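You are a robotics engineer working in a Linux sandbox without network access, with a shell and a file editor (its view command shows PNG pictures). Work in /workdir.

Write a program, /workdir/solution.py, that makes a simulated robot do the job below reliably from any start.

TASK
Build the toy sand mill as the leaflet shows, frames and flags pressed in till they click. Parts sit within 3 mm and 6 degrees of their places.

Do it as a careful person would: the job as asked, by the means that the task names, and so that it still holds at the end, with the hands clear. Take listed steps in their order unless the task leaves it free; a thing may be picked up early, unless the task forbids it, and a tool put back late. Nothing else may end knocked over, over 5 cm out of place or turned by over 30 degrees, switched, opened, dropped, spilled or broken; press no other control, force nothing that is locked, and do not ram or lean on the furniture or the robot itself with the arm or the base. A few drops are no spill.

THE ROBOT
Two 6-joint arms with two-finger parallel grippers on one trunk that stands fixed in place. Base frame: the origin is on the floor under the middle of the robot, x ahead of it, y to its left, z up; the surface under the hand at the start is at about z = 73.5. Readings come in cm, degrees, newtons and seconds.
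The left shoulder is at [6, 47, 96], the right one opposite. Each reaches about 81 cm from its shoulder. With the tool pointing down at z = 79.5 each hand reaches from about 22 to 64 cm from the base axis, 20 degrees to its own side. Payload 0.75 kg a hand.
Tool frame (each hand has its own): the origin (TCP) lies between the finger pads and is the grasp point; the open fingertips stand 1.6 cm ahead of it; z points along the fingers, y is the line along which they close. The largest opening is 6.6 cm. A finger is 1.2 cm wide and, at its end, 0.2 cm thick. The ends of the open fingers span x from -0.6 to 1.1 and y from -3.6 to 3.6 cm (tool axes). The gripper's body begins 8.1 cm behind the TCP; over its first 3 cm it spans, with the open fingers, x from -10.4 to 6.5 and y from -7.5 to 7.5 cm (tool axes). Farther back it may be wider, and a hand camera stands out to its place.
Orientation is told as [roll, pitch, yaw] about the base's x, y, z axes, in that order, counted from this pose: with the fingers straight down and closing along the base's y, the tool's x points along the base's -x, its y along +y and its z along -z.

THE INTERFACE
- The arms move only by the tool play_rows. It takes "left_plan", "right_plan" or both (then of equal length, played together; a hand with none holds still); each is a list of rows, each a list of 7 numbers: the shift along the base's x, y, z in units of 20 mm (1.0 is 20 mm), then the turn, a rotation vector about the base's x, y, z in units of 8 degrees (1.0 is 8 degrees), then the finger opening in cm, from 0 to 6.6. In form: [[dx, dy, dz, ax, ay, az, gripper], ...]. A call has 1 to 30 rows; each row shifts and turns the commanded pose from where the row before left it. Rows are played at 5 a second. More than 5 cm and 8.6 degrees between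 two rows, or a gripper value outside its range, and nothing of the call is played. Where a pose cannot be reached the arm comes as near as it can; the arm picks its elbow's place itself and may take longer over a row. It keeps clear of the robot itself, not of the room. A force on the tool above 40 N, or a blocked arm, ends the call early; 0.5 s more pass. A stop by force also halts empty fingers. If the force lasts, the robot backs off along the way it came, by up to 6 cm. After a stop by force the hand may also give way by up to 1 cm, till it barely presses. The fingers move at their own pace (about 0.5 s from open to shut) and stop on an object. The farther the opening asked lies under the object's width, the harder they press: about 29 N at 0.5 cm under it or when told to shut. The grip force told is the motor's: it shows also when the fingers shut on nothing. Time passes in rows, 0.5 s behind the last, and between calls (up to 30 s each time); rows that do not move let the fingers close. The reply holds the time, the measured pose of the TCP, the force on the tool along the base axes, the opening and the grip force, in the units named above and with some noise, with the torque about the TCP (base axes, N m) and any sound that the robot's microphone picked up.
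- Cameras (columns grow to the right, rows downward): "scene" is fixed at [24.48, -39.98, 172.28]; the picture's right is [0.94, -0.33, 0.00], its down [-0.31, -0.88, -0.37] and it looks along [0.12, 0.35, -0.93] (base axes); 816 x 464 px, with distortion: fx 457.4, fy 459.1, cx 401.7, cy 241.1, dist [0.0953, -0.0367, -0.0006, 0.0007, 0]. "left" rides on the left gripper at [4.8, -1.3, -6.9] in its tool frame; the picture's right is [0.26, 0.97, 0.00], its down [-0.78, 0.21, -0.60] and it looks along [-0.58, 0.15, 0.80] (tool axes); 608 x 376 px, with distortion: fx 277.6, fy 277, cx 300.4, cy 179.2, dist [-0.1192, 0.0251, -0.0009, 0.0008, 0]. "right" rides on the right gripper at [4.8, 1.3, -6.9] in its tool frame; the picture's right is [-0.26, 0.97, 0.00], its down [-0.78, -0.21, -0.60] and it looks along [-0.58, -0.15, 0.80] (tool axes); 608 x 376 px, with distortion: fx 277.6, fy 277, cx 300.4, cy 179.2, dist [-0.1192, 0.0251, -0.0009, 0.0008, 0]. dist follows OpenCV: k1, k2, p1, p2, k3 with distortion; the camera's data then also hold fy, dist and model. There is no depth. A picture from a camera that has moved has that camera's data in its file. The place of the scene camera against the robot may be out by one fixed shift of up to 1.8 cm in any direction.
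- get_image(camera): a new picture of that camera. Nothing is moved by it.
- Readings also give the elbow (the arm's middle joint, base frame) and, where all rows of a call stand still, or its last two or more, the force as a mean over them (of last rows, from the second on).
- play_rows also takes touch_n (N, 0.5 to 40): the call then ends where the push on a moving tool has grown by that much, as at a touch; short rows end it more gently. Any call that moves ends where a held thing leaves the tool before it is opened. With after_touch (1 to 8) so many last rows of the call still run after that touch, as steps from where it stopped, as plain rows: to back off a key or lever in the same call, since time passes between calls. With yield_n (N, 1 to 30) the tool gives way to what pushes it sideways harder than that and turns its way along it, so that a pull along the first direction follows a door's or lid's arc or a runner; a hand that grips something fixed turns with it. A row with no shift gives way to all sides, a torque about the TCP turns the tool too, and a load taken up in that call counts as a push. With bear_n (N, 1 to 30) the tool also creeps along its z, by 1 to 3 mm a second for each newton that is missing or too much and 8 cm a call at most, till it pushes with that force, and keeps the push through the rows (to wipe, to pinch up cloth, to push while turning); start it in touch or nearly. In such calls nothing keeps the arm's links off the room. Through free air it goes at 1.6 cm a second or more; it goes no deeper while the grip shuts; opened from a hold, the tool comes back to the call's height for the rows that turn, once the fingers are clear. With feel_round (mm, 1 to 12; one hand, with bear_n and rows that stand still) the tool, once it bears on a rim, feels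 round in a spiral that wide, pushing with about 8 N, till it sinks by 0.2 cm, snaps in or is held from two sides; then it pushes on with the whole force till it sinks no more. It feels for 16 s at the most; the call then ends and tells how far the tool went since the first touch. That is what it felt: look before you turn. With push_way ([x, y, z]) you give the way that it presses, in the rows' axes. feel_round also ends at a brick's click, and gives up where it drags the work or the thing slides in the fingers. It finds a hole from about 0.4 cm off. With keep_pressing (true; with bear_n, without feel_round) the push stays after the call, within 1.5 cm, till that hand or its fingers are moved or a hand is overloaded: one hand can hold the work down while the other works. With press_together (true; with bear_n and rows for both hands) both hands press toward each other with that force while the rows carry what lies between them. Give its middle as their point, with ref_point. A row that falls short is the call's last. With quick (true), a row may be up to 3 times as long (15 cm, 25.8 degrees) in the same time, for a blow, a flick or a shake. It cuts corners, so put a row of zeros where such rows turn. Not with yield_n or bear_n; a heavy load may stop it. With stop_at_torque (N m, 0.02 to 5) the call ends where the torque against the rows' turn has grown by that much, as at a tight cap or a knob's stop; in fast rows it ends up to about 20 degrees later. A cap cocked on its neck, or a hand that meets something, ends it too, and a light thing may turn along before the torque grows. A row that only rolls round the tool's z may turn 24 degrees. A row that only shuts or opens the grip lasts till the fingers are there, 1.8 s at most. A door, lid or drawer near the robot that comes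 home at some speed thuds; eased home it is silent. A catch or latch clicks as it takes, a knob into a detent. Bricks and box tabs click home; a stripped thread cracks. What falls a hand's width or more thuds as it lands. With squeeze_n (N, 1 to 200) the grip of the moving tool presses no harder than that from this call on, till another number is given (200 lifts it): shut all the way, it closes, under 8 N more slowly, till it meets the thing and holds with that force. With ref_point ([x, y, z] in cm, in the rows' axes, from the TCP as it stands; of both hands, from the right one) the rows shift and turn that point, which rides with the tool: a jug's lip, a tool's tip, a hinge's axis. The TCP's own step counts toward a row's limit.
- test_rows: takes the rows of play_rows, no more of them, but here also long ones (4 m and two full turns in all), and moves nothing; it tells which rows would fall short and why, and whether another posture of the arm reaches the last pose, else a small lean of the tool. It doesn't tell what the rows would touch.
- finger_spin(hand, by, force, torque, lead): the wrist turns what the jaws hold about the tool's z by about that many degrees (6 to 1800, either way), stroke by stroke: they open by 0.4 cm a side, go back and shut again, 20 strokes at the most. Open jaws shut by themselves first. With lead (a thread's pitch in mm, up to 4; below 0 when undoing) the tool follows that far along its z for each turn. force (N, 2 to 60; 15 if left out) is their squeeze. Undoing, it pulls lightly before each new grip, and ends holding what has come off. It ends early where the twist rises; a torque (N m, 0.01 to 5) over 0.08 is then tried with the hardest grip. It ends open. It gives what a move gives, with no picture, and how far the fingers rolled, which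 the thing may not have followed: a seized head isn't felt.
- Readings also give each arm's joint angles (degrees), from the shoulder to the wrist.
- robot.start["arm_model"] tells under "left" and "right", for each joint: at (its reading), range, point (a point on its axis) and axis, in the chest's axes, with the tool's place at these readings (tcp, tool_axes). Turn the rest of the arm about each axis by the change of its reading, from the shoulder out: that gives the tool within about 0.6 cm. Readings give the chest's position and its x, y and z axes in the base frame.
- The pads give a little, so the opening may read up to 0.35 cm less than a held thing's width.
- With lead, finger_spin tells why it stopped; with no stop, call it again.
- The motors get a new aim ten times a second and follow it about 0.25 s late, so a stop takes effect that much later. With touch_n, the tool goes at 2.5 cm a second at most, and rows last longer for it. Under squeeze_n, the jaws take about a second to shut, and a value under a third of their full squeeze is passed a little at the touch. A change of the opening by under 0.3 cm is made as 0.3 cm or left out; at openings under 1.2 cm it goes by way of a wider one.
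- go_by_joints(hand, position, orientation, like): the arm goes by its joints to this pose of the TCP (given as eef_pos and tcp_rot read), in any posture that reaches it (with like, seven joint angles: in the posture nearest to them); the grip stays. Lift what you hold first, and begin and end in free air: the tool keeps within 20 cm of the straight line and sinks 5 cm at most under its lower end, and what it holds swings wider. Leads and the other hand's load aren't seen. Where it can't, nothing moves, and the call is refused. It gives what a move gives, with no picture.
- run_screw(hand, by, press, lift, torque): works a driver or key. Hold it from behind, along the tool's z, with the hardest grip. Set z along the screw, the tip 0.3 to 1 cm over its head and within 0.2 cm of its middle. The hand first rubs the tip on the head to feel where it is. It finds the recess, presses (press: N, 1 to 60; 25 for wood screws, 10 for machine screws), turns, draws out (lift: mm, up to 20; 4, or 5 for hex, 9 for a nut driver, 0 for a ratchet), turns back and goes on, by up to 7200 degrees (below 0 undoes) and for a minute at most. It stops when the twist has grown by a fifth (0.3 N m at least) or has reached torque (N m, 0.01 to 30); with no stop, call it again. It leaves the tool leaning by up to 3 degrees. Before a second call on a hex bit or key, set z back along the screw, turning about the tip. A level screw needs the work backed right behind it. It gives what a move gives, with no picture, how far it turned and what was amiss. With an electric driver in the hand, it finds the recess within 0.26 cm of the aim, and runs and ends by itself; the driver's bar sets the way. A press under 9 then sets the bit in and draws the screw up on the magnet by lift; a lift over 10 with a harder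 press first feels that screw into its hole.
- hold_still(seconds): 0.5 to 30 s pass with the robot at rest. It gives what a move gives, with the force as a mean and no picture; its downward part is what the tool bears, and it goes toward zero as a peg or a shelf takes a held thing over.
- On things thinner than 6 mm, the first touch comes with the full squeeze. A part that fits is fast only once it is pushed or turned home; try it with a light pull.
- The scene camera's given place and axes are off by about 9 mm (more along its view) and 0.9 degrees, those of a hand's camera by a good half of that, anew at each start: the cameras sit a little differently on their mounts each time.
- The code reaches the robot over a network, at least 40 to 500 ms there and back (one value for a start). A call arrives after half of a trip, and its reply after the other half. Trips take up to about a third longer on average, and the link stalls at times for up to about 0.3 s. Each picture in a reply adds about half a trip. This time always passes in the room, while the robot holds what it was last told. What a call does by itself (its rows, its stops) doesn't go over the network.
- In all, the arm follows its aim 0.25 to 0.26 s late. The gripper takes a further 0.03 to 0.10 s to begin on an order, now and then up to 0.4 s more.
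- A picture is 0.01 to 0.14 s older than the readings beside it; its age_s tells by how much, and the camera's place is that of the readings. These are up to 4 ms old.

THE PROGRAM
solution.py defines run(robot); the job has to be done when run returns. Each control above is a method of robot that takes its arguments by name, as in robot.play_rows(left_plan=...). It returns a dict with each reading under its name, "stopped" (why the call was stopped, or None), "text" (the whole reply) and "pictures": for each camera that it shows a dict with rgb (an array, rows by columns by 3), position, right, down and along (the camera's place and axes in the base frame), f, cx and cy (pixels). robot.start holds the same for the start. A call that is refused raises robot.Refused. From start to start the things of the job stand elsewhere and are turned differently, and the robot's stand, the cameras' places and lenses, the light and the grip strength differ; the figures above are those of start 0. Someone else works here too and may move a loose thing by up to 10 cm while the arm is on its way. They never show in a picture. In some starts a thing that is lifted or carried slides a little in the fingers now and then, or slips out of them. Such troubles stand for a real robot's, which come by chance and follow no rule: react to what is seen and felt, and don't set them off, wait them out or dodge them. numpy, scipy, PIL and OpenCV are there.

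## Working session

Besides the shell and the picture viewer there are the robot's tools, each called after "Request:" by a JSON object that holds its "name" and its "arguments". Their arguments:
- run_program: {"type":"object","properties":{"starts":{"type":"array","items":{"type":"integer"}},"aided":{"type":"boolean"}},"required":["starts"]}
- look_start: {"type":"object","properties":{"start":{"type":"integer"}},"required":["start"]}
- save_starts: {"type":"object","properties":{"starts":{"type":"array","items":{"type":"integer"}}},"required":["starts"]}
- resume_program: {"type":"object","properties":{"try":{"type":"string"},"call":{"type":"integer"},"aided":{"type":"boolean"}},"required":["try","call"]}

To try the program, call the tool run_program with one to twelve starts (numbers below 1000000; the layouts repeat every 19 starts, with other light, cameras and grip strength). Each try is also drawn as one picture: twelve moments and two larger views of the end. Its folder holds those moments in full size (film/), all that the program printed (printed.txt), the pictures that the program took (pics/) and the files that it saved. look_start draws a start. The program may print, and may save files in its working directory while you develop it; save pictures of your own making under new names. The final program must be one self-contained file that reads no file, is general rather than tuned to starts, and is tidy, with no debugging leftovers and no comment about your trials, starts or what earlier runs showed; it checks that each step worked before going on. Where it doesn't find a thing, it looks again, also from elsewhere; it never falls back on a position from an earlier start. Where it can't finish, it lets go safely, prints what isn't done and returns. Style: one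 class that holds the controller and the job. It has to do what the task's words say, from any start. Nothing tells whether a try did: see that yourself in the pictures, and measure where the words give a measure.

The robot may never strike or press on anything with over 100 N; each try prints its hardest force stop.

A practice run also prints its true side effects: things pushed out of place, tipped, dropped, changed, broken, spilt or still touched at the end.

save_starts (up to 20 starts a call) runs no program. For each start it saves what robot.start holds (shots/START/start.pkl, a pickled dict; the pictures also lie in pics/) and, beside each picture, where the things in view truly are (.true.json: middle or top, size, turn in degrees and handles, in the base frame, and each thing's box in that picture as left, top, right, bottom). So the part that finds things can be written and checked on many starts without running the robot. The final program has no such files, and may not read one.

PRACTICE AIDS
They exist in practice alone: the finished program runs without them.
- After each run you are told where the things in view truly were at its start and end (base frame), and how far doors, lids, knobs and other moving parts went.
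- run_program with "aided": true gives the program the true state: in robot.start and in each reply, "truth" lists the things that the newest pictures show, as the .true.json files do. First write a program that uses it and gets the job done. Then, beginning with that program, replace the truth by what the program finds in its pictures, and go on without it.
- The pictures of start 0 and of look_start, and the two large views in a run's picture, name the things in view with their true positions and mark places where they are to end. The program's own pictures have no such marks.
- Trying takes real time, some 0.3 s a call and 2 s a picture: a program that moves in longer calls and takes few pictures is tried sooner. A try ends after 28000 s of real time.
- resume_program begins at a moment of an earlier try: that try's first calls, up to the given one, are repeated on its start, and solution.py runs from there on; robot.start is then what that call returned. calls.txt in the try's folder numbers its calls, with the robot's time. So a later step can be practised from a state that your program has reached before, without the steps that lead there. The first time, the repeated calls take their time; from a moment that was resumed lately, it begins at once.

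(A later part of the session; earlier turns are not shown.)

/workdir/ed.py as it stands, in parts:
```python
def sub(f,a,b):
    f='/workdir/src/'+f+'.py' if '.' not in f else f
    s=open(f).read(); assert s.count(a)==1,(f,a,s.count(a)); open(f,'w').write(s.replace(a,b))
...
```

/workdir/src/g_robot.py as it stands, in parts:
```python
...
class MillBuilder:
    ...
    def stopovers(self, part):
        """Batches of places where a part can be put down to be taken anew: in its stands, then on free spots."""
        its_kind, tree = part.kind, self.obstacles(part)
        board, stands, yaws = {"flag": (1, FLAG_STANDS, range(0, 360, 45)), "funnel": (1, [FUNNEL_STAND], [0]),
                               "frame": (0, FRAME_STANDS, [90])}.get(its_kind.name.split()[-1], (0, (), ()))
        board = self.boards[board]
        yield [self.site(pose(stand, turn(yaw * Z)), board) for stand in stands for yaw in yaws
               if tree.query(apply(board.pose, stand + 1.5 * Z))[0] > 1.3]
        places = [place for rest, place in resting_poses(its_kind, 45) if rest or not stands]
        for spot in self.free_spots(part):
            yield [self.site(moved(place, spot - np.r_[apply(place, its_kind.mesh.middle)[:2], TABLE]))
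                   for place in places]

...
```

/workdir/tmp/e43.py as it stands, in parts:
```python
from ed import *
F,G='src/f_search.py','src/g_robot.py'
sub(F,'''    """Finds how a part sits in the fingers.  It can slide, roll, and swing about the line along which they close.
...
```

```bash
cd /workdir && cat src/f_search.py
```

```text
# ------------------------------------------------------------------------------------ search
# Parts are looked for in a plan of the table: columns go along x, rows along y.

CELL, PLAN_LEVEL, PLAN_CORNER, PLAN_SIZE = 0.2, TABLE + 1.2, np.array([10.0, -70.0]), (360, 680)
TABLE_TOP = np.array([[18.0, -64.0], [69.0, 58.0]])     # Where a part can lie within the arms' reach.


def cells_of(view, points):
    """Where in the plan the camera sees these points."""
    rays = points - view.pose[:3, 3]
    flat = view.pose[:2, 3] + rays[:, :2] * (PLAN_LEVEL - view.pose[2, 3]) / np.minimum(rays[:, 2:], -1)
    return (flat - PLAN_CORNER) / CELL


def silhouette(view, shape, place, flatten, canvas):
    """Draws a mesh filled on the canvas; `flatten` takes its points there."""
    corners = np.round(16 * flatten(apply(place, shape.corners))).astype(np.int32)
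    for face in np.flatnonzero(((apply(inv(place), view.pose[:3, 3]) - shape.anchors) * shape.normals).sum(1) > 0):
        cv2.fillPoly(canvas, [corners[shape.cuts[face]:shape.cuts[face + 1]]], 1, shift=4)
    return canvas


def cover(view, parts):
    """The pixels that these parts take."""
    canvas = np.zeros_like(view.blocked)
    for part in parts:
        if apply(inv(view.pose), middle_of(part))[2] > 3:
            silhouette(view, part.kind.mesh, place_of(part, view), lambda points: pixels_of(view, points), canvas)
    return canvas


def evidence(view, colour, others, level, pure=False):
    """The pixels that show a colour to this level, and those in which nothing else is in the way."""
    in_the_way = [other for other in others if other.kind.colour not in ("wood", "blue")]
    hidden = np.maximum(view.blocked, cv2.dilate(cover(view, in_the_way), np.ones((5, 5))))
    if colour in ("wood", "blue"):
        hidden = np.max([hidden] + [colour_mask(view, plastic, True) for plastic in PLASTICS], 0)
    mask = soft(colour_mask(view, colour, pure) - level, 0.1)
    alike = cover(view, [other for other in others if other.kind.colour in ALIKE.get(colour, (colour,))])
    mask *= 1 - np.maximum(view.blocked, cv2.dilate(alike, np.ones((5, 5))))
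    return mask, np.maximum(1 - hidden, mask)


def overlap(view, part, others):
    """How well a part's silhouette agrees with its colour in a view, and the share of it that is in sight."""
    shape, level = cover(view, [part]), 0.5
    if part.kind.colour == "white" and shape.any():
        level = max(0.8 * float(np.percentile(colour_mask(view, "white")[shape > 0], 60)), level)
    mask, free = evidence(view, part.kind.colour, others, level)
    both, around = (shape * mask).sum(), (cv2.dilate(shape, np.ones((11, 11))) * mask).sum()
    inside = in_picture(view, pixels_of(view, apply(place_of(part, view), part.kind.cloud[::5])), 0).mean()
    return both / ((shape * free).sum() + around - both + 1), inside * (shape * free).sum() / (shape.sum() + 1)


def resting_poses(its_kind, step):
    """Ways in which a part may lie on the table at x = y = 0, each with the number of its rest."""
    for number, rest in enumerate(its_kind.rests):
        level = norm(rest) % 180 == 0
        yaws = range(0, 180 if level and its_kind.flips else 360, 360 if level and its_kind.axis is Z else step)
        for yaw in range(-24, 25, 6) if its_kind.colour == "wood" else yaws:
            rotation = turn(yaw * Z) @ turn(rest)
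            yield number, pose((TABLE - (its_kind.mesh.corners @ rotation[2]).min()) * Z, rotation)


def has_hole(patch):
    contours = cv2.findContours(patch.astype(np.uint8), cv2.RETR_LIST, cv2.CHAIN_APPROX_SIMPLE)[0]
    return any(1 < cv2.contourArea(contour) * CELL ** 2 < 7 for contour in contours)


def patches(view, its_kind, others, region):
    """Patches of a kind's colour, each as the plan of the colour, the plan of what is in sight, and its cell.

    White is common in the room, so it is tried at many levels, and only patches with a hole count.
    """
    grid = np.stack(np.meshgrid(*(np.arange(2, size, 5) for size in PLAN_SIZE)), -1) * CELL + PLAN_CORNER
    pixels = pixels_of(view, np.dstack([grid, np.full(grid.shape[:2], PLAN_LEVEL)]))
    pixels = cv2.resize(pixels.astype(np.float32), PLAN_SIZE)
    size = np.prod(np.sort(its_kind.mesh.high - its_kind.mesh.low)[1:]) / CELL ** 2
    white = its_kind.colour == "white"
    least, most = (0.4 * size, 1.8 * size) if white else (0.08 * size, 4 * size)
    for level in np.arange(0.6, 1.4, 0.13).tolist() if white else (0.5,):
        mask, free = (cv2.remap(image, pixels, None, cv2.INTER_LINEAR)
                      for image in evidence(view, its_kind.colour, others, level, True))
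        _, labels, stats, middles = cv2.connectedComponentsWithStats((mask > 0.5).astype(np.uint8))
        areas = stats[:, cv2.CC_STAT_AREA]
        for label in np.flatnonzero((least < areas) & (areas < most)):
            spot = np.r_[middles[label] * CELL + PLAN_CORNER, PLAN_LEVEL]
            if (spot[:2] < region[0]).any() or (spot[:2] > region[1]).any() or angle(view.pose[:3, 3] - spot, Z) > 50:
                continue
            if not white or has_hole(labels == label):
                yield mask, free, middles[label].round()


def guesses(view, its_kind, others, region):
    """Poses at which a part of this kind would explain a patch of its colour."""
    shape, half = its_kind.mesh, 22
    cells = max(0.68 * norm(shape.high - shape.low) / CELL / half, 1)     # Of the plan, to one of the template.
    for mask, free, cell in patches(view, its_kind, others, region):
        spot = np.r_[cell * CELL + PLAN_CORNER, PLAN_LEVEL]
        window, flags = np.c_[cells * np.eye(2), cell - 1.5 * half * cells], cv2.WARP_INVERSE_MAP | cv2.INTER_LINEAR
        colour, sight = (cv2.warpAffine(image, window, (3 * half + 1,) * 2, flags=flags) for image in (mask, free))

        def flatten(points, middle=cell):
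            return 3 * ((cells_of(view, points) - middle) / cells + half) + 1

        for rest, place in resting_poses(its_kind, 12):
            centre, ray = apply(place, shape.middle), view.pose[:3, 3] - spot
            place = moved(place, spot + ray * (centre[2] + 0.7 - spot[2]) / ray[2] - centre)
            form = silhouette(view, shape, place, flatten, np.zeros((6 * half + 3,) * 2, np.float32))
            form = cv2.resize(form, (2 * half + 1,) * 2, interpolation=cv2.INTER_AREA)
            both, seen, around = (cv2.matchTemplate(image, template, cv2.TM_CCORR) for image, template in (
                (colour, form), (sight, form), (colour, cv2.dilate(form, np.ones((7, 7))))))
            _, merit, _, where = cv2.minMaxLoc(both / (0.8 * seen + 0.2 * form.sum() + around - both))
            place = moved(place, np.r_[(np.array(where) - half / 2) * cells * CELL, 0])
            yield SimpleNamespace(merit=merit, pose=place, rest=rest, view=view)


def refine(part, views, others, reaches=(10, 6, 4, 3, 2)):
    """Fits a part that lies still to several views, as the last of them has it, and rates the fit."""
    views = [copy(view) for view in views]
    for view in views[:-1]:
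        loosen(view, 0.12, 0.35)
    loosen(part, 1.0, 10)
    boards = [other for other in others if other.kind.colour == "wood"]
    fit(views, [part], reaches, 2.5 if part.kind.grips else 5.0, boards)
    agreement, in_sight = np.array([overlap(view, part, others) for view in views]).T
    part.merit = part.score * (agreement @ in_sight) / max(in_sight.sum(), 0.8)
    part.last_score = views[-1].score
    if part.kind.name == "flag" and part.pose[2, 2] < 0.7:
        part.pose = squared(part.pose, Z)


def fit_held(part, view):
    """The pose of a part in the fingers.  It can slide, roll, and swing about the line along which they close.

    White tells nothing in the hand's shadow, so a white part is rated by its edges alone.
    """
    pads, finds = pose(0.7 * FINGERTIP * Z), []
    for by in (0, -18, 18, -36, 36):
        find = thing(part.kind, pads @ pose(rotation=turn(by * Y)) @ inv(pads) @ part.pose, part.base)
        loosen(find, (0.4, 0.15, 0.4), 8)
        fit([view], [find], (24, 16, 10, 6, 4, 3, 2))
        agreement = 0.7 if part.kind.colour == "white" else overlap(view, find, [])[0]
        find.merit = (0.3 + find.score + 0.7 * find.detail) * agreement - abs(by) / 500
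        finds.append(find)
        if find.score > 0.7 and find.merit > 0.6:
            break
    return max(finds, key=lambda each: each.merit).pose


def shift_to_fit(view, parts, point, reach):
    """The shift across a view, up to about `reach` cm at a point, that lays these parts best on their colours."""
    scale = apply(inv(view.pose), point)[2] / view.focal
    return view.pose[:3, :2] @ (scale * best_shift(view, visible_edges(view, parts), 2 * (reach / abs(scale[0]) // 2)))


def line_up(view, hand):
    """Corrects the place of a view by where it shows the other hand's fingers."""
    trial, own = copy(view), OTHER[hand]
    trial.unsure = cv2.dilate(finger_pixels(view, view.tools[own], view.widths[own]), np.ones((5, 5)))
    trial.screens, fingers = [], fingers_at(view.tools[hand], view.widths[hand], 5.5)
    trial.pose = moved(view.pose, -shift_to_fit(trial, [fingers], middle_of(fingers), 1.2))
    loosen(trial, 0.25, 0.1)
    fit([trial], [fingers], (6, 4, 3, 2), 3.0)
    if fingers.score > 0.35:
        shift, ray = (trial.pose - view.pose)[:3, 3], unit(middle_of(fingers) - view.pose[:3, 3])
        view.pose = moved(view.pose, shift - (shift @ ray) * ray)


def fit_site(views, base, group, part):
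    """Fits a base, its group and a part near it.  The last view is trusted; the pose of one before it is not.

    The base may have been pushed, and a held part may have slid, so the fit is begun in several ways.
    The round parts are centred over the basin, so for them it counts how the play adds up with the height.
    Returns the share of the group's outline that was found.
    """
    point, free = np.mean([middle_of(each) for each in (*group, part)], 0), (*views, *group, part)
    shifts, finds = [], []
    for view in views[:-1]:
        line_up(view, views[-1].arm.hand)
        shift, ray = shift_to_fit(view, group, point, 3.0), point - view.pose[:3, 3]
        base.pose = moved(base.pose, shift)
        shifts.append(-ray * shift[2] / ray[2])
    shifts.append(shift_to_fit(views[-1], group, middle_of(part), 1.4))
    starts = [[each.pose for each in free]]
    in_hand = fit_held(part, views[-1]) if part.base is views[-1].arm else part.pose
    if (misfit(part.kind, in_hand, part.pose) > (0.1, 2.5)).any():
        starts.append(starts[0][:-1] + [in_hand])
    for by, poses in product([0 * Z] + [shift for shift in shifts if norm(shift) > 0.35], starts):
        for each, start in zip(free, poses):
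            each.pose = moved(start, by * (each is base))
        for view in views[:-1]:
            loosen(view, 0.4, 0.7)
        for each in group:
            if each.seat is not None:
                play = 0.08 + 0.02 * each.seat[2, 3] * (part.kind.axis is Z)
                loosen(each, (play, play, 0.04), 0.7, nearest_twin(each.kind, each.seat, each.pose))
        level = pose((*base.pose[:2, 3], TABLE), turn(heading(base.pose[:, 0]) * Z))
        loosen(base, (0.5, 0.5, 0.35), (0.6, 0.6, 4), level)
        loosen(part, 0.3, 5)
        fit(views, group + [part], (12, 7, 4, 3, 2, 1.5), 3.0)
        merit = sum(view.support * (1 + 0.7 * view.detail / max(view.score, 0.1)) for view in views)
        share = sum(each.support for each in group) / (sum(each.extent for each in group) + 1)
        finds.append((merit, share, [each.pose for each in free]))
    _, share, results = max(finds, key=lambda find: find[0])
    for each, result in zip(free, results):
        each.pose = result
    return share


def search(views, its_kind, others, region=TABLE_TOP):
    """The best find of a part of this kind in these views, or None."""
    tried, finds = [], []
    options = [guess for view in views for guess in guesses(view, its_kind, others, region)]
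    options.sort(key=lambda guess: -guess.merit)
    for guess in options:
        if guess.merit < max(0.35, options[0].merit - 0.25):
            break
        rivals = [misfit(its_kind, guess.pose, other.pose) for other in tried if other.rest == guess.rest]
        if len(rivals) > 2 or any(shift < 1.5 and rotation < 20 for shift, rotation in rivals):
            continue
        tried.append(guess)
        part = thing(its_kind, guess.pose)
        refine(part, [guess.view], others, (24, 16) * (its_kind.colour in ("wood", "blue")) + (10, 6, 4, 3, 2))
        sights = sorted(((overlap(view, part, others)[1], k) for k, view in enumerate(views) if view is not guess.view))
        more = [views[k] for in_sight, k in sights[-3:] if in_sight > 0.5]
        if more:
            refine(part, more + [guess.view], others)
        finds.append((part, more + [guess.view]))
    for view in views:
        view.masks.clear()
    return best_spin(*max(finds, key=lambda find: likelihood(find[0])), others) if finds else None


def best_spin(find, views, others):
    """A find or, of a flag, a better one that is turned about its pole."""
    spins = range(30, 360, 30) if find.kind.name == "flag" and find.merit < 0.7 else ()
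    spun = [thing(find.kind, find.pose @ pose(rotation=turn(by * Z))) for by in spins]
    for each in spun:
        refine(each, views, others)
    return max([find] + [each for each in spun if each.merit > 1.1 * find.merit], key=lambda each: each.merit)


def likelihood(find):
    """For choosing between finds: inner edges count, and so do lying low and standing upright."""
    bottom = apply(find.pose, find.kind.mesh.corners)[:, 2].min() - TABLE
    afloat, upright = np.clip(max(bottom - 2.0, -0.4 - bottom), 0, 1.5), find.pose[2, 2] > 0.9
    return find.merit * (1 + 0.7 * find.detail / max(find.score, 0.3)) * (1 + 0.1 * upright - 0.2 * afloat)


def convincing(find):
    return find is not None and find.merit > 0.33 and find.detail > 0
```

```bash
cd /workdir && cat > tmp/e50.py <<'EOF'
from ed import sub
sub("src/g_robot.py", '''        """Batches of places where a part can be put down to be taken anew: in its stands, then on free spots."""
''', '''        """Batches of places where a part can be put down to be taken anew: in its stands, then on free spots.

        There a part that needs a stand is laid on a side.
        """
''')
sub("src/g_robot.py", "if rest or not stands]", "if rest in (1, 2) or not stands]")
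EOF
PYTHONPATH=. python tmp/e50.py && ./build.sh t_full.py && cat t_full.py && wc -l devwrap.py devtools.py && cat tmp/fl.sh
```

```text
2168 solution.py

def run(robot):
    cv2.setNumThreads(1); b=Dev(robot)
    try: b.build()
    except Exception: log(traceback.format_exc()); print('FAILED at step',b.k,traceback.format_exc().split('\n')[-2])
    log('END',b.at()); print(b.at(),'; '.join(b.notes)[:600])
 108 devwrap.py
  39 devtools.py
 147 total
#!/bin/bash
# fl.sh RUN fromstep tostep pattern
sed -n "/^STEP $2 /,/^STEP $3 /p" /workdir/runs/$1/log.txt | grep -E "${4:-^ plan|MISHAP|placed|STEP|lower}" | sed 's/; the commanded pose.*//; s/ basin \[.*//; s/  */ /g' | cut -c1-${W:-190}
```

Request:
{"name": "run_program", "arguments": {"starts": [199,210,211,212,213,214,215,216,217,219], "aided": true}}

```text
start 199: the program ran to its end; ended at 856 s after 643 calls; force stops 0; side effects: none; picture: runs/032_start199/film.png
truly, at the start (base frame, cm): blue mill basin middle [54.7, -6.8, 74.3], turned 151.0 degrees; pink catch cup middle [31.8, 8.0, 75.3], turned 138.0 degrees; large yellow wheel middle [34.6, -27.7, 78.1], turned -90.0 degrees; green mill deck middle [33.1, 25.5, 75.0], turned 83.0 degrees; small purple wheel middle [44.1, -27.7, 77.4], turned -90.0 degrees; white mill deck middle [47.9, 35.1, 74.6], turned -81.0 degrees; red mill funnel middle [59.4, -37.2, 75.9], turned -149.0 degrees; yellow mill sieve middle [45.0, -45.0, 75.5], turned -74.0 degrees; tall red frame middle [53.0, 27.2, 79.6], turned -90.0 degrees; tall red frame middle [53.0, 15.6, 79.6], turned -90.0 degrees; short orange frame middle [53.0, 21.4, 78.5], turned -90.0 degrees; short orange frame middle [53.0, 9.8, 78.5], turned -90.0 degrees; green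 flag middle [57.8, -32.3, 74.5], turned 167.0 degrees; green flag middle [37.6, -48.4, 74.2], turned -112.0 degrees; wheel board middle [44.0, -32.5, 76.0], turned -90.0 degrees; frame board middle [44.0, 18.5, 74.5], turned -90.0 degrees
truly, at the end (base frame, cm): blue mill basin middle [35.0, -5.9, 74.3], turned -45.0 degrees; pink catch cup middle [34.8, -5.9, 74.8], turned 84.0 degrees; large yellow wheel middle [35.0, -5.9, 79.3], turned -46.0 degrees; green mill deck middle [34.9, -5.9, 83.7], turned 135.0 degrees; small purple wheel middle [35.0, -5.9, 87.2], turned -46.0 degrees; white mill deck middle [35.0, -5.9, 90.7], turned 135.0 degrees; red mill funnel middle [34.9, -5.9, 92.8], turned -14.0 degrees; yellow mill sieve middle [34.9, -6.0, 96.0], turned 128.0 degrees; tall red frame middle [37.9, -8.9, 79.1], turned -45.0 degrees; tall red frame middle [32.0, -2.9, 79.1], turned -45.0 degrees; short orange frame middle [37.9, -8.9, 87.2], turned -45.0 degrees; short orange frame middle [32.0, -2.9, 87.2], turned -45.0 degrees; green flag middle [38.7, -9.5, 94.7], turned -45.0 degrees; green flag middle [32.7, -3.6, 94.7], turned -46.0 degrees; wheel board middle [43.9, -32.5, 76.0], turned -90.0 degrees; frame board middle [44.0, 18.5, 74.5], turned -90.0 degrees
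[643 t856 cpu114]

start 210: the program ran to its end; ended at 1082 s after 724 calls; force stops 0; side effects: none; picture: runs/032_start210/film.png
truly, at the start (base frame, cm): blue mill basin middle [49.7, -7.0, 74.3], turned -28.0 degrees; pink catch cup middle [45.9, 7.3, 75.3], turned 28.0 degrees; large yellow wheel middle [40.3, -26.7, 78.1], turned -93.0 degrees; green mill deck middle [38.9, 18.4, 75.0], turned 139.0 degrees; small purple wheel middle [49.8, -27.2, 77.4], turned -93.0 degrees; white mill deck middle [50.5, 26.0, 75.0], turned -99.0 degrees; red mill funnel middle [40.6, -38.5, 77.2], turned -93.0 degrees; yellow mill sieve middle [59.1, -43.2, 75.7], turned 49.0 degrees; tall red frame middle [58.0, 27.2, 79.6], turned -90.0 degrees; tall red frame middle [58.0, 15.6, 79.6], turned -90.0 degrees; short orange frame middle [58.0, 21.4, 78.5], turned -90.0 degrees; short orange frame middle [58.0, 9.8, 78.5], turned -90.0 degrees; green flag middle [64.2, -31.4, 74.8], turned -176.0 degrees; green flag middle [48.1, -50.0, 73.9], turned -139.0 degrees; wheel board middle [49.5, -32.0, 76.0], turned -93.0 degrees
truly, at the end (base frame, cm): blue mill basin middle [37.4, -4.0, 74.3], turned -48.0 degrees; pink catch cup middle [37.4, -4.0, 74.8], turned 12.0 degrees; large yellow wheel middle [37.5, -4.1, 79.3], turned -49.0 degrees; green mill deck middle [37.4, -3.9, 83.7], turned 132.0 degrees; small purple wheel middle [37.4, -3.8, 87.2], turned -48.0 degrees; white mill deck middle [37.4, -3.9, 90.7], turned -48.0 degrees; red mill funnel middle [37.5, -3.9, 92.8], turned -18.0 degrees; yellow mill sieve middle [37.6, -3.9, 96.0], turned 166.0 degrees; tall red frame middle [40.2, -7.2, 79.1], turned -49.0 degrees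; tall red frame middle [34.6, -0.9, 79.1], turned -49.0 degrees; short orange frame middle [34.6, -0.8, 87.2], turned -48.0 degrees; short orange frame middle [40.2, -7.1, 87.2], turned -48.0 degrees; green flag middle [35.3, -1.5, 94.7], turned -49.0 degrees; green flag middle [40.9, -7.8, 94.7], turned -49.0 degrees; wheel board middle [49.5, -32.0, 76.0], turned -93.0 degrees; frame board middle [49.1, 18.5, 74.5], turned -90.0 degrees
[724 t1082 cpu134] 3:redo; 8:miss; 8:miss; 10:the flag was not caught by the fingers; 10:the flag sits in the fingers so that it cannot be put in

start 211: the program ran to its end; ended at 1143 s after 658 calls; force stops 0; side effects: none; picture: runs/032_start211/film.png
truly, at the start (base frame, cm): blue mill basin middle [44.5, -6.4, 74.3], turned 162.0 degrees; pink catch cup middle [33.0, 9.0, 75.3], turned 155.0 degrees; large yellow wheel middle [33.0, -30.4, 78.1], turned -84.0 degrees; green mill deck middle [31.7, 23.7, 75.0], turned -93.0 degrees; small purple wheel middle [42.5, -29.4, 77.4], turned -84.0 degrees; white mill deck middle [40.7, 23.2, 75.0], turned -93.0 degrees; red mill funnel middle [53.6, -46.7, 76.0], turned -107.0 degrees; yellow mill sieve middle [40.9, -47.9, 75.3], turned -84.0 degrees; tall red frame middle [50.9, 26.8, 79.6], turned -93.0 degrees; tall red frame middle [50.2, 15.2, 79.6], turned -93.0 degrees; short orange frame middle [50.5, 21.0, 78.5], turned -93.0 degrees; short orange frame middle [49.9, 9.4, 78.5], turned -93.0 degrees; green flag middle [55.8, -22.4, 74.3], turned 36.0 degrees; green flag middle [49.8, -35.4, 74.8], turned -172.0 degrees; frame board middle [41.4, 18.6, 74.5], turned -93.0 degrees; wheel board middle [42.9, -34.2, 76.0], turned -84.0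 degrees
truly, at the end (base frame, cm): blue mill basin middle [35.5, -5.1, 74.3], turned -46.0 degrees; pink catch cup middle [35.4, -5.2, 74.8], turned -162.0 degrees; large yellow wheel middle [35.5, -5.1, 79.3], turned -46.0 degrees; green mill deck middle [35.5, -5.1, 83.7], turned -46.0 degrees; small purple wheel middle [35.4, -5.1, 87.2], turned -46.0 degrees; white mill deck middle [35.5, -5.1, 90.7], turned -46.0 degrees; red mill funnel middle [35.6, -5.1, 92.8], turned -93.0 degrees; yellow mill sieve middle [35.5, -5.0, 96.0], turned -15.0 degrees; tall red frame middle [38.4, -8.1, 79.1], turned -46.0 degrees; tall red frame middle [32.5, -2.1, 79.1], turned -46.0 degrees; short orange frame middle [32.5, -2.1, 87.2], turned -47.0 degrees; short orange frame middle [38.4, -8.1, 87.2], turned -46.0 degrees; green flag middle [33.3, -2.7, 94.7], turned -46.0 degrees; green flag middle [39.1, -8.8, 94.7], turned -46.0 degrees; wheel board middle [43.2, -34.2, 76.0], turned -84.0 degrees; frame board middle [41.4, 18.7, 74.5], turned -93.0 degrees
[658 t1143 cpu128] 9:miss

start 212: the program ran to its end; ended at 1006 s after 749 calls; force stops 0; side effects: none; picture: runs/032_start212/film.png
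truly, at the start (base frame, cm): blue mill basin middle [47.7, 3.9, 74.3], turned 29.0 degrees; pink catch cup middle [31.2, 21.0, 75.3], turned -144.0 degrees; large yellow wheel middle [34.6, -17.7, 78.1], turned -90.0 degrees; green mill deck middle [33.4, 32.3, 75.0], turned -48.0 degrees; small purple wheel middle [44.1, -17.7, 77.4], turned -90.0 degrees; white mill deck middle [43.0, 33.0, 75.0], turned -90.0 degrees; red mill funnel middle [47.6, -38.1, 76.0], turned 115.0 degrees; yellow mill sieve middle [38.3, -34.6, 75.6], turned 122.0 degrees; tall red frame middle [53.0, 37.2, 79.6], turned -90.0 degrees; tall red frame middle [53.0, 25.6, 79.6], turned -90.0 degrees; short orange frame middle [53.0, 31.4, 78.5], turned -90.0 degrees; short orange frame middle [53.0, 19.8, 78.5], turned -90.0 degrees; green flag middle [54.8, -13.4, 74.7], turned -178.0 degrees; green flag middle [53.2, -29.9, 74.8], turned 108.0 degrees; wheel board middle [44.0, -22.5, 76.0], turned -90.0 degrees; frame board middle [44.0, 28.5, 74.5], turned -90.0 degrees
truly, at the end (base frame, cm): blue mill basin middle [35.4, 0.9, 74.3], turned -46.0 degrees; pink catch cup middle [35.5, 0.8, 74.8], turned -141.0 degrees; large yellow wheel middle [35.5, 0.9, 79.3], turned -47.0 degrees; green mill deck middle [35.5, 0.9, 83.7], turned -46.0 degrees; small purple wheel middle [35.5, 0.9, 87.2], turned -47.0 degrees; white mill deck middle [35.5, 0.9, 90.7], turned -46.0 degrees; red mill funnel middle [35.5, 0.8, 92.8], turned 125.0 degrees; yellow mill sieve middle [35.5, 0.7, 96.0], turned -62.0 degrees; tall red frame middle [38.3, -2.2, 79.1], turned -47.0 degrees; tall red frame middle [32.5, 3.9, 79.1], turned -46.0 degrees; short orange frame middle [38.4, -2.1, 87.2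], turned -47.0 degrees; short orange frame middle [32.6, 3.9, 87.2], turned -46.0 degrees; green flag middle [33.3, 3.2, 94.7], turned -47.0 degrees; green flag middle [39.1, -2.8, 94.7], turned -46.0 degrees; frame board middle [44.1, 28.5, 74.5], turned -90.0 degrees; wheel board middle [44.0, -22.5, 76.0], turned -90.0 degrees
[749 t1006 cpu137] 0:the basin is no longer where it was; 10:miss; 10:miss

start 213: the program ran to its end; ended at 994 s after 589 calls; force stops 0; side effects: none; picture: runs/032_start213/film.png
truly, at the start (base frame, cm): blue mill basin middle [52.5, -5.8, 74.3], turned 63.0 degrees; pink catch cup middle [45.1, 10.6, 75.3], turned 170.0 degrees; large yellow wheel middle [35.9, -28.8, 78.1], turned -91.0 degrees; green mill deck middle [35.7, 25.3, 75.0], turned 94.0 degrees; small purple wheel middle [45.4, -29.0, 77.4], turned -91.0 degrees; white mill deck middle [46.9, 34.1, 74.6], turned -26.0 degrees; red mill funnel middle [36.6, -40.6, 77.2], turned -91.0 degrees; yellow mill sieve middle [47.9, -42.2, 75.7], turned 148.0 degrees; tall red frame middle [53.0, 27.2, 79.6], turned -90.0 degrees; tall red frame middle [53.0, 15.6, 79.6], turned -90.0 degrees; short orange frame middle [53.0, 21.4, 78.5], turned -90.0 degrees; short orange frame middle [53.0, 9.8, 78.5], turned -90.0 degrees; green flag middle [62.8, -35.4, 73.9], turned 174.0 degrees; green flag middle [55.1, -39.2, 78.9], turned -91.0 degrees; wheel board middle [45.2, -33.8, 76.0], turned -91.0 degrees; frame board middle [44.0, 18.5, 74.5], turned -90.0 degrees
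truly, at the end (base frame, cm): blue mill basin middle [34.3, -4.6, 74.3], turned -49.0 degrees; pink catch cup middle [34.2, -4.6, 74.8], turned 176.0 degrees; large yellow wheel middle [34.3, -4.6, 79.3], turned -50.0 degrees; green mill deck middle [34.3, -4.5, 83.7], turned 131.0 degrees; small purple wheel middle [34.2, -4.5, 87.2], turned -50.0 degrees; white mill deck middle [34.2, -4.5, 90.7], turned -49.0 degrees; red mill funnel middle [34.3, -4.5, 92.8], turned -17.0 degrees; yellow mill sieve middle [34.2, -4.6, 96.0], turned -112.0 degrees; tall red frame middle [37.0, -7.7, 79.1], turned -49.0 degrees; tall red frame middle [31.5, -1.4, 79.1], turned -49.0 degrees; short orange frame middle [37.0, -7.7, 87.2], turned -49.0 degrees; short orange frame middle [31.5, -1.3, 87.2], turned -49.0 degrees; green flag middle [32.1, -2.1, 94.7], turned -50.0 degrees; green flag middle [37.6, -8.4, 94.7], turned -50.0 degrees; wheel board middle [45.2, -33.8, 76.0], turned -91.0 degrees; frame board middle [44.0, 18.5, 74.5], turned -90.0 degrees
[589 t993 cpu107]

start 214: the program ran to its end; ended at 1219 s after 655 calls; force stops 0; side effects: none; picture: runs/032_start214/film.png
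truly, at the start (base frame, cm): blue mill basin middle [39.8, -10.7, 74.3], turned -77.0 degrees; pink catch cup middle [36.4, 4.9, 75.3], turned -131.0 degrees; large yellow wheel middle [29.2, -35.7, 78.1], turned -90.0 degrees; green mill deck middle [26.3, 19.1, 75.0], turned -94.0 degrees; small purple wheel middle [38.7, -35.6, 77.4], turned -90.0 degrees; white mill deck middle [35.3, 18.5, 75.0], turned -94.0 degrees; red mill funnel middle [30.3, -47.5, 77.2], turned -90.0 degrees; yellow mill sieve middle [40.2, -53.2, 75.4], turned -133.0 degrees; tall red frame middle [45.6, 21.9, 79.6], turned -94.0 degrees; tall red frame middle [44.7, 10.3, 79.6], turned -94.0 degrees; short orange frame middle [45.1, 16.1, 78.5], turned -94.0 degrees; short orange frame middle [44.3, 4.6, 78.5], turned -94.0 degrees; green flag middle [52.6, -46.0, 74.6], turned 7.0 degrees; green flag middle [49.9, -51.1, 74.6], turned 3.0 degrees; frame board middle [35.9, 13.9, 74.5], turned -94.0 degrees; wheel board middle [38.7, -40.4, 76.0], turned -90.0 degrees
truly, at the end (base frame, cm): blue mill basin middle [34.8, -10.2, 74.3], turned -46.0 degrees; pink catch cup middle [34.9, -10.2, 74.8], turned -100.0 degrees; large yellow wheel middle [34.8, -10.2, 79.3], turned -46.0 degrees; green mill deck middle [34.7, -10.2, 83.7], turned 134.0 degrees; small purple wheel middle [34.8, -10.2, 87.2], turned -46.0 degrees; white mill deck middle [34.7, -10.3, 90.7], turned -46.0 degrees; red mill funnel middle [34.7, -10.4, 92.8], turned 36.0 degrees; yellow mill sieve middle [34.7, -10.3, 96.0], turned 38.0 degrees; tall red frame middle [31.8, -7.2, 79.1], turned -46.0 degrees; tall red frame middle [37.7, -13.2, 79.1], turned -46.0 degrees; short orange frame middle [37.6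, -13.3, 87.2], turned -46.0 degrees; short orange frame middle [31.8, -7.2, 87.2], turned -46.0 degrees; green flag middle [38.3, -14.0, 94.7], turned -45.0 degrees; green flag middle [32.4, -8.0, 94.7], turned -47.0 degrees; wheel board middle [38.7, -40.4, 76.0], turned -90.0 degrees; frame board middle [35.9, 13.9, 74.5], turned -94.0 degrees
[655 t1219 cpu133] 0:miss

start 215: the program ran to its end; ended at 1077 s after 659 calls; force stops 0; side effects: none; picture: runs/032_start215/film.png
truly, at the start (base frame, cm): blue mill basin middle [42.0, -1.7, 74.3], turned 64.0 degrees; pink catch cup middle [33.7, 14.3, 75.3], turned 150.0 degrees; large yellow wheel middle [29.6, -22.7, 78.1], turned -90.0 degrees; green mill deck middle [47.6, 40.5, 74.6], turned 88.0 degrees; small purple wheel middle [39.1, -22.7, 77.4], turned -90.0 degrees; white mill deck middle [35.9, 31.6, 75.0], turned -47.0 degrees; red mill funnel middle [31.8, -40.7, 76.0], turned 93.0 degrees; yellow mill sieve middle [42.3, -43.9, 74.8], turned -122.0 degrees; tall red frame middle [48.0, 32.2, 79.6], turned -90.0 degrees; tall red frame middle [48.0, 20.6, 79.6], turned -90.0 degrees; short orange frame middle [48.0, 26.4, 78.5], turned -90.0 degrees; short orange frame middle [48.0, 14.8, 78.5], turned -90.0 degrees; green flag middle [61.6, -30.8, 73.9], turned -88.0 degrees; green flag middle [42.9, -32.2, 74.8], turned -108.0 degrees; wheel board middle [39.0, -27.5, 76.0], turned -90.0 degrees; frame board middle [39.0, 23.5, 74.5], turned -90.0 degrees
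truly, at the end (base frame, cm): blue mill basin middle [35.0, -3.8, 74.3], turned -45.0 degrees; pink catch cup middle [35.0, -3.8, 74.8], turned 108.0 degrees; large yellow wheel middle [35.1, -3.9, 79.3], turned -45.0 degrees; green mill deck middle [35.1, -3.8, 83.7], turned -46.0 degrees; small purple wheel middle [35.1, -3.7, 87.2], turned -46.0 degrees; white mill deck middle [35.1, -3.7, 90.7], turned -46.0 degrees; red mill funnel middle [35.0, -3.7, 92.8], turned 15.0 degrees; yellow mill sieve middle [35.1, -3.9, 96.0], turned -14.0 degrees; tall red frame middle [38.0, -6.8, 79.1], turned -46.0 degrees; tall red frame middle [32.1, -0.8, 79.1], turned -45.0 degrees; short orange frame middle [38.0, -6.8, 87.2], turned -46.0 degrees; short orange frame middle [32.2, -0.8, 87.2], turned -46.0 degrees; green flag middle [38.7, -7.4, 94.7], turned -46.0 degrees; green flag middle [32.8, -1.4, 94.7], turned -46.0 degrees; wheel board middle [39.0, -27.5, 76.0], turned -90.0 degrees; frame board middle [39.0, 23.5, 74.5], turned -90.0 degrees
[659 t1077 cpu124]

start 216: the program ran to its end; ended at 990 s after 652 calls; force stops 0; side effects: none; picture: runs/032_start216/film.png
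truly, at the start (base frame, cm): blue mill basin middle [45.9, -11.5, 74.3], turned 34.0 degrees; pink catch cup middle [39.8, 12.3, 75.3], turned -69.0 degrees; large yellow wheel middle [29.6, -32.7, 78.1], turned -90.0 degrees; green mill deck middle [27.7, 23.7, 75.0], turned 98.0 degrees; small purple wheel middle [39.1, -32.7, 77.4], turned -90.0 degrees; white mill deck middle [41.1, 30.4, 74.1], turned -21.0 degrees; red mill funnel middle [30.3, -48.5, 76.9], turned -26.0 degrees; yellow mill sieve middle [46.3, -50.6, 75.4], turned -17.0 degrees; tall red frame middle [48.0, 22.2, 79.6], turned -90.0 degrees; tall red frame middle [48.0, 10.6, 79.6], turned -90.0 degrees; short orange frame middle [48.0, 16.4, 78.5], turned -90.0 degrees; short orange frame middle [48.0, 4.8, 78.5], turned -90.0 degrees; green flag middle [55.7, -38.8, 73.9], turned 5.0 degrees; green flag middle [42.7, -43.2, 74.8], turned 3.0 degrees; wheel board middle [39.0, -37.5, 76.0], turned -90.0 degrees; frame board middle [39.0, 13.5, 74.5], turned -90.0 degrees
truly, at the end (base frame, cm): blue mill basin middle [35.0, -9.2, 74.3], turned -46.0 degrees; pink catch cup middle [35.1, -9.2, 74.8], turned -132.0 degrees; large yellow wheel middle [35.1, -9.3, 79.3], turned -46.0 degrees; green mill deck middle [35.0, -9.2, 83.7], turned -45.0 degrees; small purple wheel middle [35.0, -9.1, 87.2], turned -45.0 degrees; white mill deck middle [35.1, -9.1, 90.7], turned -45.0 degrees; red mill funnel middle [35.1, -9.1, 92.8], turned 108.0 degrees; yellow mill sieve middle [35.1, -9.2, 96.0], turned 131.0 degrees; tall red frame middle [32.1, -6.2, 79.1], turned -46.0 degrees; tall red frame middle [38.0, -12.2, 79.1], turned -46.0 degrees; short orange frame middle [38.0, -12.2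, 87.2], turned -45.0 degrees; short orange frame middle [32.1, -6.2, 87.2], turned -45.0 degrees; green flag middle [32.8, -6.8, 94.7], turned -45.0 degrees; green flag middle [38.7, -12.8, 94.7], turned -46.0 degrees; wheel board middle [39.0, -37.5, 76.0], turned -90.0 degrees; frame board middle [39.0, 13.5, 74.5], turned -90.0 degrees
[652 t989 cpu113] 0:the basin was not caught by the fingers; 10:miss

start 217: the program ran to its end; ended at 1232 s after 686 calls; force stops 0; side effects: none; picture: runs/032_start217/film.png
truly, at the start (base frame, cm): blue mill basin middle [52.0, -0.1, 74.3], turned 91.0 degrees; pink catch cup middle [39.0, 14.7, 75.3], turned 6.0 degrees; large yellow wheel middle [39.6, -22.7, 78.1], turned -90.0 degrees; green mill deck middle [37.9, 39.2, 74.7], turned -95.0 degrees; small purple wheel middle [49.1, -22.7, 77.4], turned -90.0 degrees; white mill deck middle [45.6, 27.5, 75.0], turned -169.0 degrees; red mill funnel middle [40.5, -34.5, 77.2], turned -90.0 degrees; yellow mill sieve middle [54.8, -43.5, 74.8], turned 1.0 degrees; tall red frame middle [57.9, 33.0, 79.6], turned -92.0 degrees; tall red frame middle [57.5, 21.5, 79.6], turned -92.0 degrees; short orange frame middle [57.7, 27.3, 78.5], turned -92.0 degrees; short orange frame middle [57.3, 15.7, 78.5], turned -92.0 degrees; green flag middle [61.9, -18.8, 74.4], turned 75.0 degrees; green flag middle [41.0, -41.7, 73.9], turned -101.0 degrees; frame board middle [48.6, 24.7, 74.5], turned -92.0 degrees; wheel board middle [49.0, -27.5, 76.0], turned -90.0 degrees
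truly, at the end (base frame, cm): blue mill basin middle [36.2, -3.7, 74.3], turned -44.0 degrees; pink catch cup middle [36.2, -3.8, 74.8], turned 22.0 degrees; large yellow wheel middle [36.2, -3.7, 79.3], turned -44.0 degrees; green mill deck middle [36.1, -3.7, 83.7], turned 136.0 degrees; small purple wheel middle [36.1, -3.8, 87.2], turned -44.0 degrees; white mill deck middle [36.2, -3.8, 90.7], turned 136.0 degrees; red mill funnel middle [36.2, -3.9, 92.8], turned -22.0 degrees; yellow mill sieve middle [36.2, -3.9, 96.0], turned 116.0 degrees; tall red frame middle [39.2, -6.6, 79.1], turned -44.0 degrees; tall red frame middle [33.2, -0.8, 79.1], turned -44.0 degrees; short orange frame middle [39.2, -6.6, 87.2], turned -44.0 degrees; short orange frame middle [33.1, -0.8, 87.2], turned -44.0 degrees; green flag middle [33.9, -1.5, 94.7], turned -45.0 degrees; green flag middle [39.9, -7.4, 94.7], turned -44.0 degrees; wheel board middle [49.0, -27.5, 76.0], turned -90.0 degrees; frame board middle [48.6, 24.7, 74.5], turned -92.0 degrees
[686 t1232 cpu126]

start 219: the program ran to its end; ended at 3418 s after 2286 calls; force stops 0; side effects: none; picture: runs/032_start219/film.png
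truly, at the start (base frame, cm): blue mill basin middle [41.3, 5.4, 74.3], turned 19.0 degrees; pink catch cup middle [39.4, 28.1, 75.3], turned -16.0 degrees; large yellow wheel middle [30.0, -17.7, 78.1], turned -90.0 degrees; green mill deck middle [31.2, 43.1, 74.6], turned 19.0 degrees; small purple wheel middle [39.5, -17.7, 77.4], turned -90.0 degrees; white mill deck middle [47.6, 45.6, 74.1], turned 171.0 degrees; red mill funnel middle [37.6, -32.5, 76.9], turned -94.0 degrees; yellow mill sieve middle [47.8, -39.0, 74.8], turned -99.0 degrees; tall red frame middle [47.2, 36.9, 79.6], turned -91.0 degrees; tall red frame middle [47.0, 25.4, 79.6], turned -91.0 degrees; short orange frame middle [47.1, 31.1, 78.5], turned -91.0 degrees; short orange frame middle [46.8, 19.6, 78.5], turned -91.0 degrees; green flag middle [54.4, -28.8, 74.4], turned 117.0 degrees; green flag middle [34.7, -26.9, 74.8], turned 37.0 degrees; frame board middle [38.0, 28.5, 74.5], turned -91.0 degrees; wheel board middle [39.5, -22.5, 76.0], turned -90.0 degrees
truly, at the end (base frame, cm): blue mill basin middle [34.7, 2.0, 74.3], turned -45.0 degrees; pink catch cup middle [34.7, 2.1, 74.8], turned -48.0 degrees; large yellow wheel middle [34.6, 2.1, 79.3], turned -45.0 degrees; green mill deck middle [34.7, 2.1, 83.7], turned -45.0 degrees; small purple wheel middle [34.7, 2.1, 87.2], turned -45.0 degrees; white mill deck middle [34.7, 2.2, 90.7], turned -45.0 degrees; red mill funnel middle [34.7, 2.1, 92.8], turned -5.0 degrees; yellow mill sieve middle [34.7, 2.2, 96.0], turned 8.0 degrees; tall red frame middle [37.6, -1.0, 79.1], turned -45.0 degrees; tall red frame middle [31.7, 4.9, 79.1], turned -45.0 degrees; short orange frame middle [37.6, -0.9, 87.2], turned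 -45.0 degrees; short orange frame middle [31.7, 5.0, 87.2], turned -45.0 degrees; green flag middle [53.2, -29.0, 75.0], turned 51.0 degrees; frame board middle [38.1, 28.5, 74.5], turned -91.0 degrees; wheel board middle [39.4, -22.4, 76.0], turned -90.0 degrees
[2286 t3417 cpu391] 4:the green deck is no longer where it was; 8:the left arm stopped short: stopped in row 10 (left hand): the held thing left the tool; the commanded pose is now the measured one; 9:miss; 9:miss; 9:miss; 9:miss; 9:miss; 9:miss; 9:miss; 9:the flag does not go in; 9:miss; 9:miss; 9:miss; 9:miss; 9:miss; 9:miss; 9:miss; 9:the flag does not go in; 9:miss; 9:miss; 9:miss; 9:miss; 9:miss; 9:miss; 9:miss; 9:miss; 9:the flag does not go in; 9:miss; 9:miss; 9:miss; 9:miss; 9:miss; 9:miss; 9:miss; 9:the flag does not go in; 9:miss; 9:miss; 9:miss; 9:miss; 9:miss; 9:miss; 9:miss; 9:the flag does not go in
```

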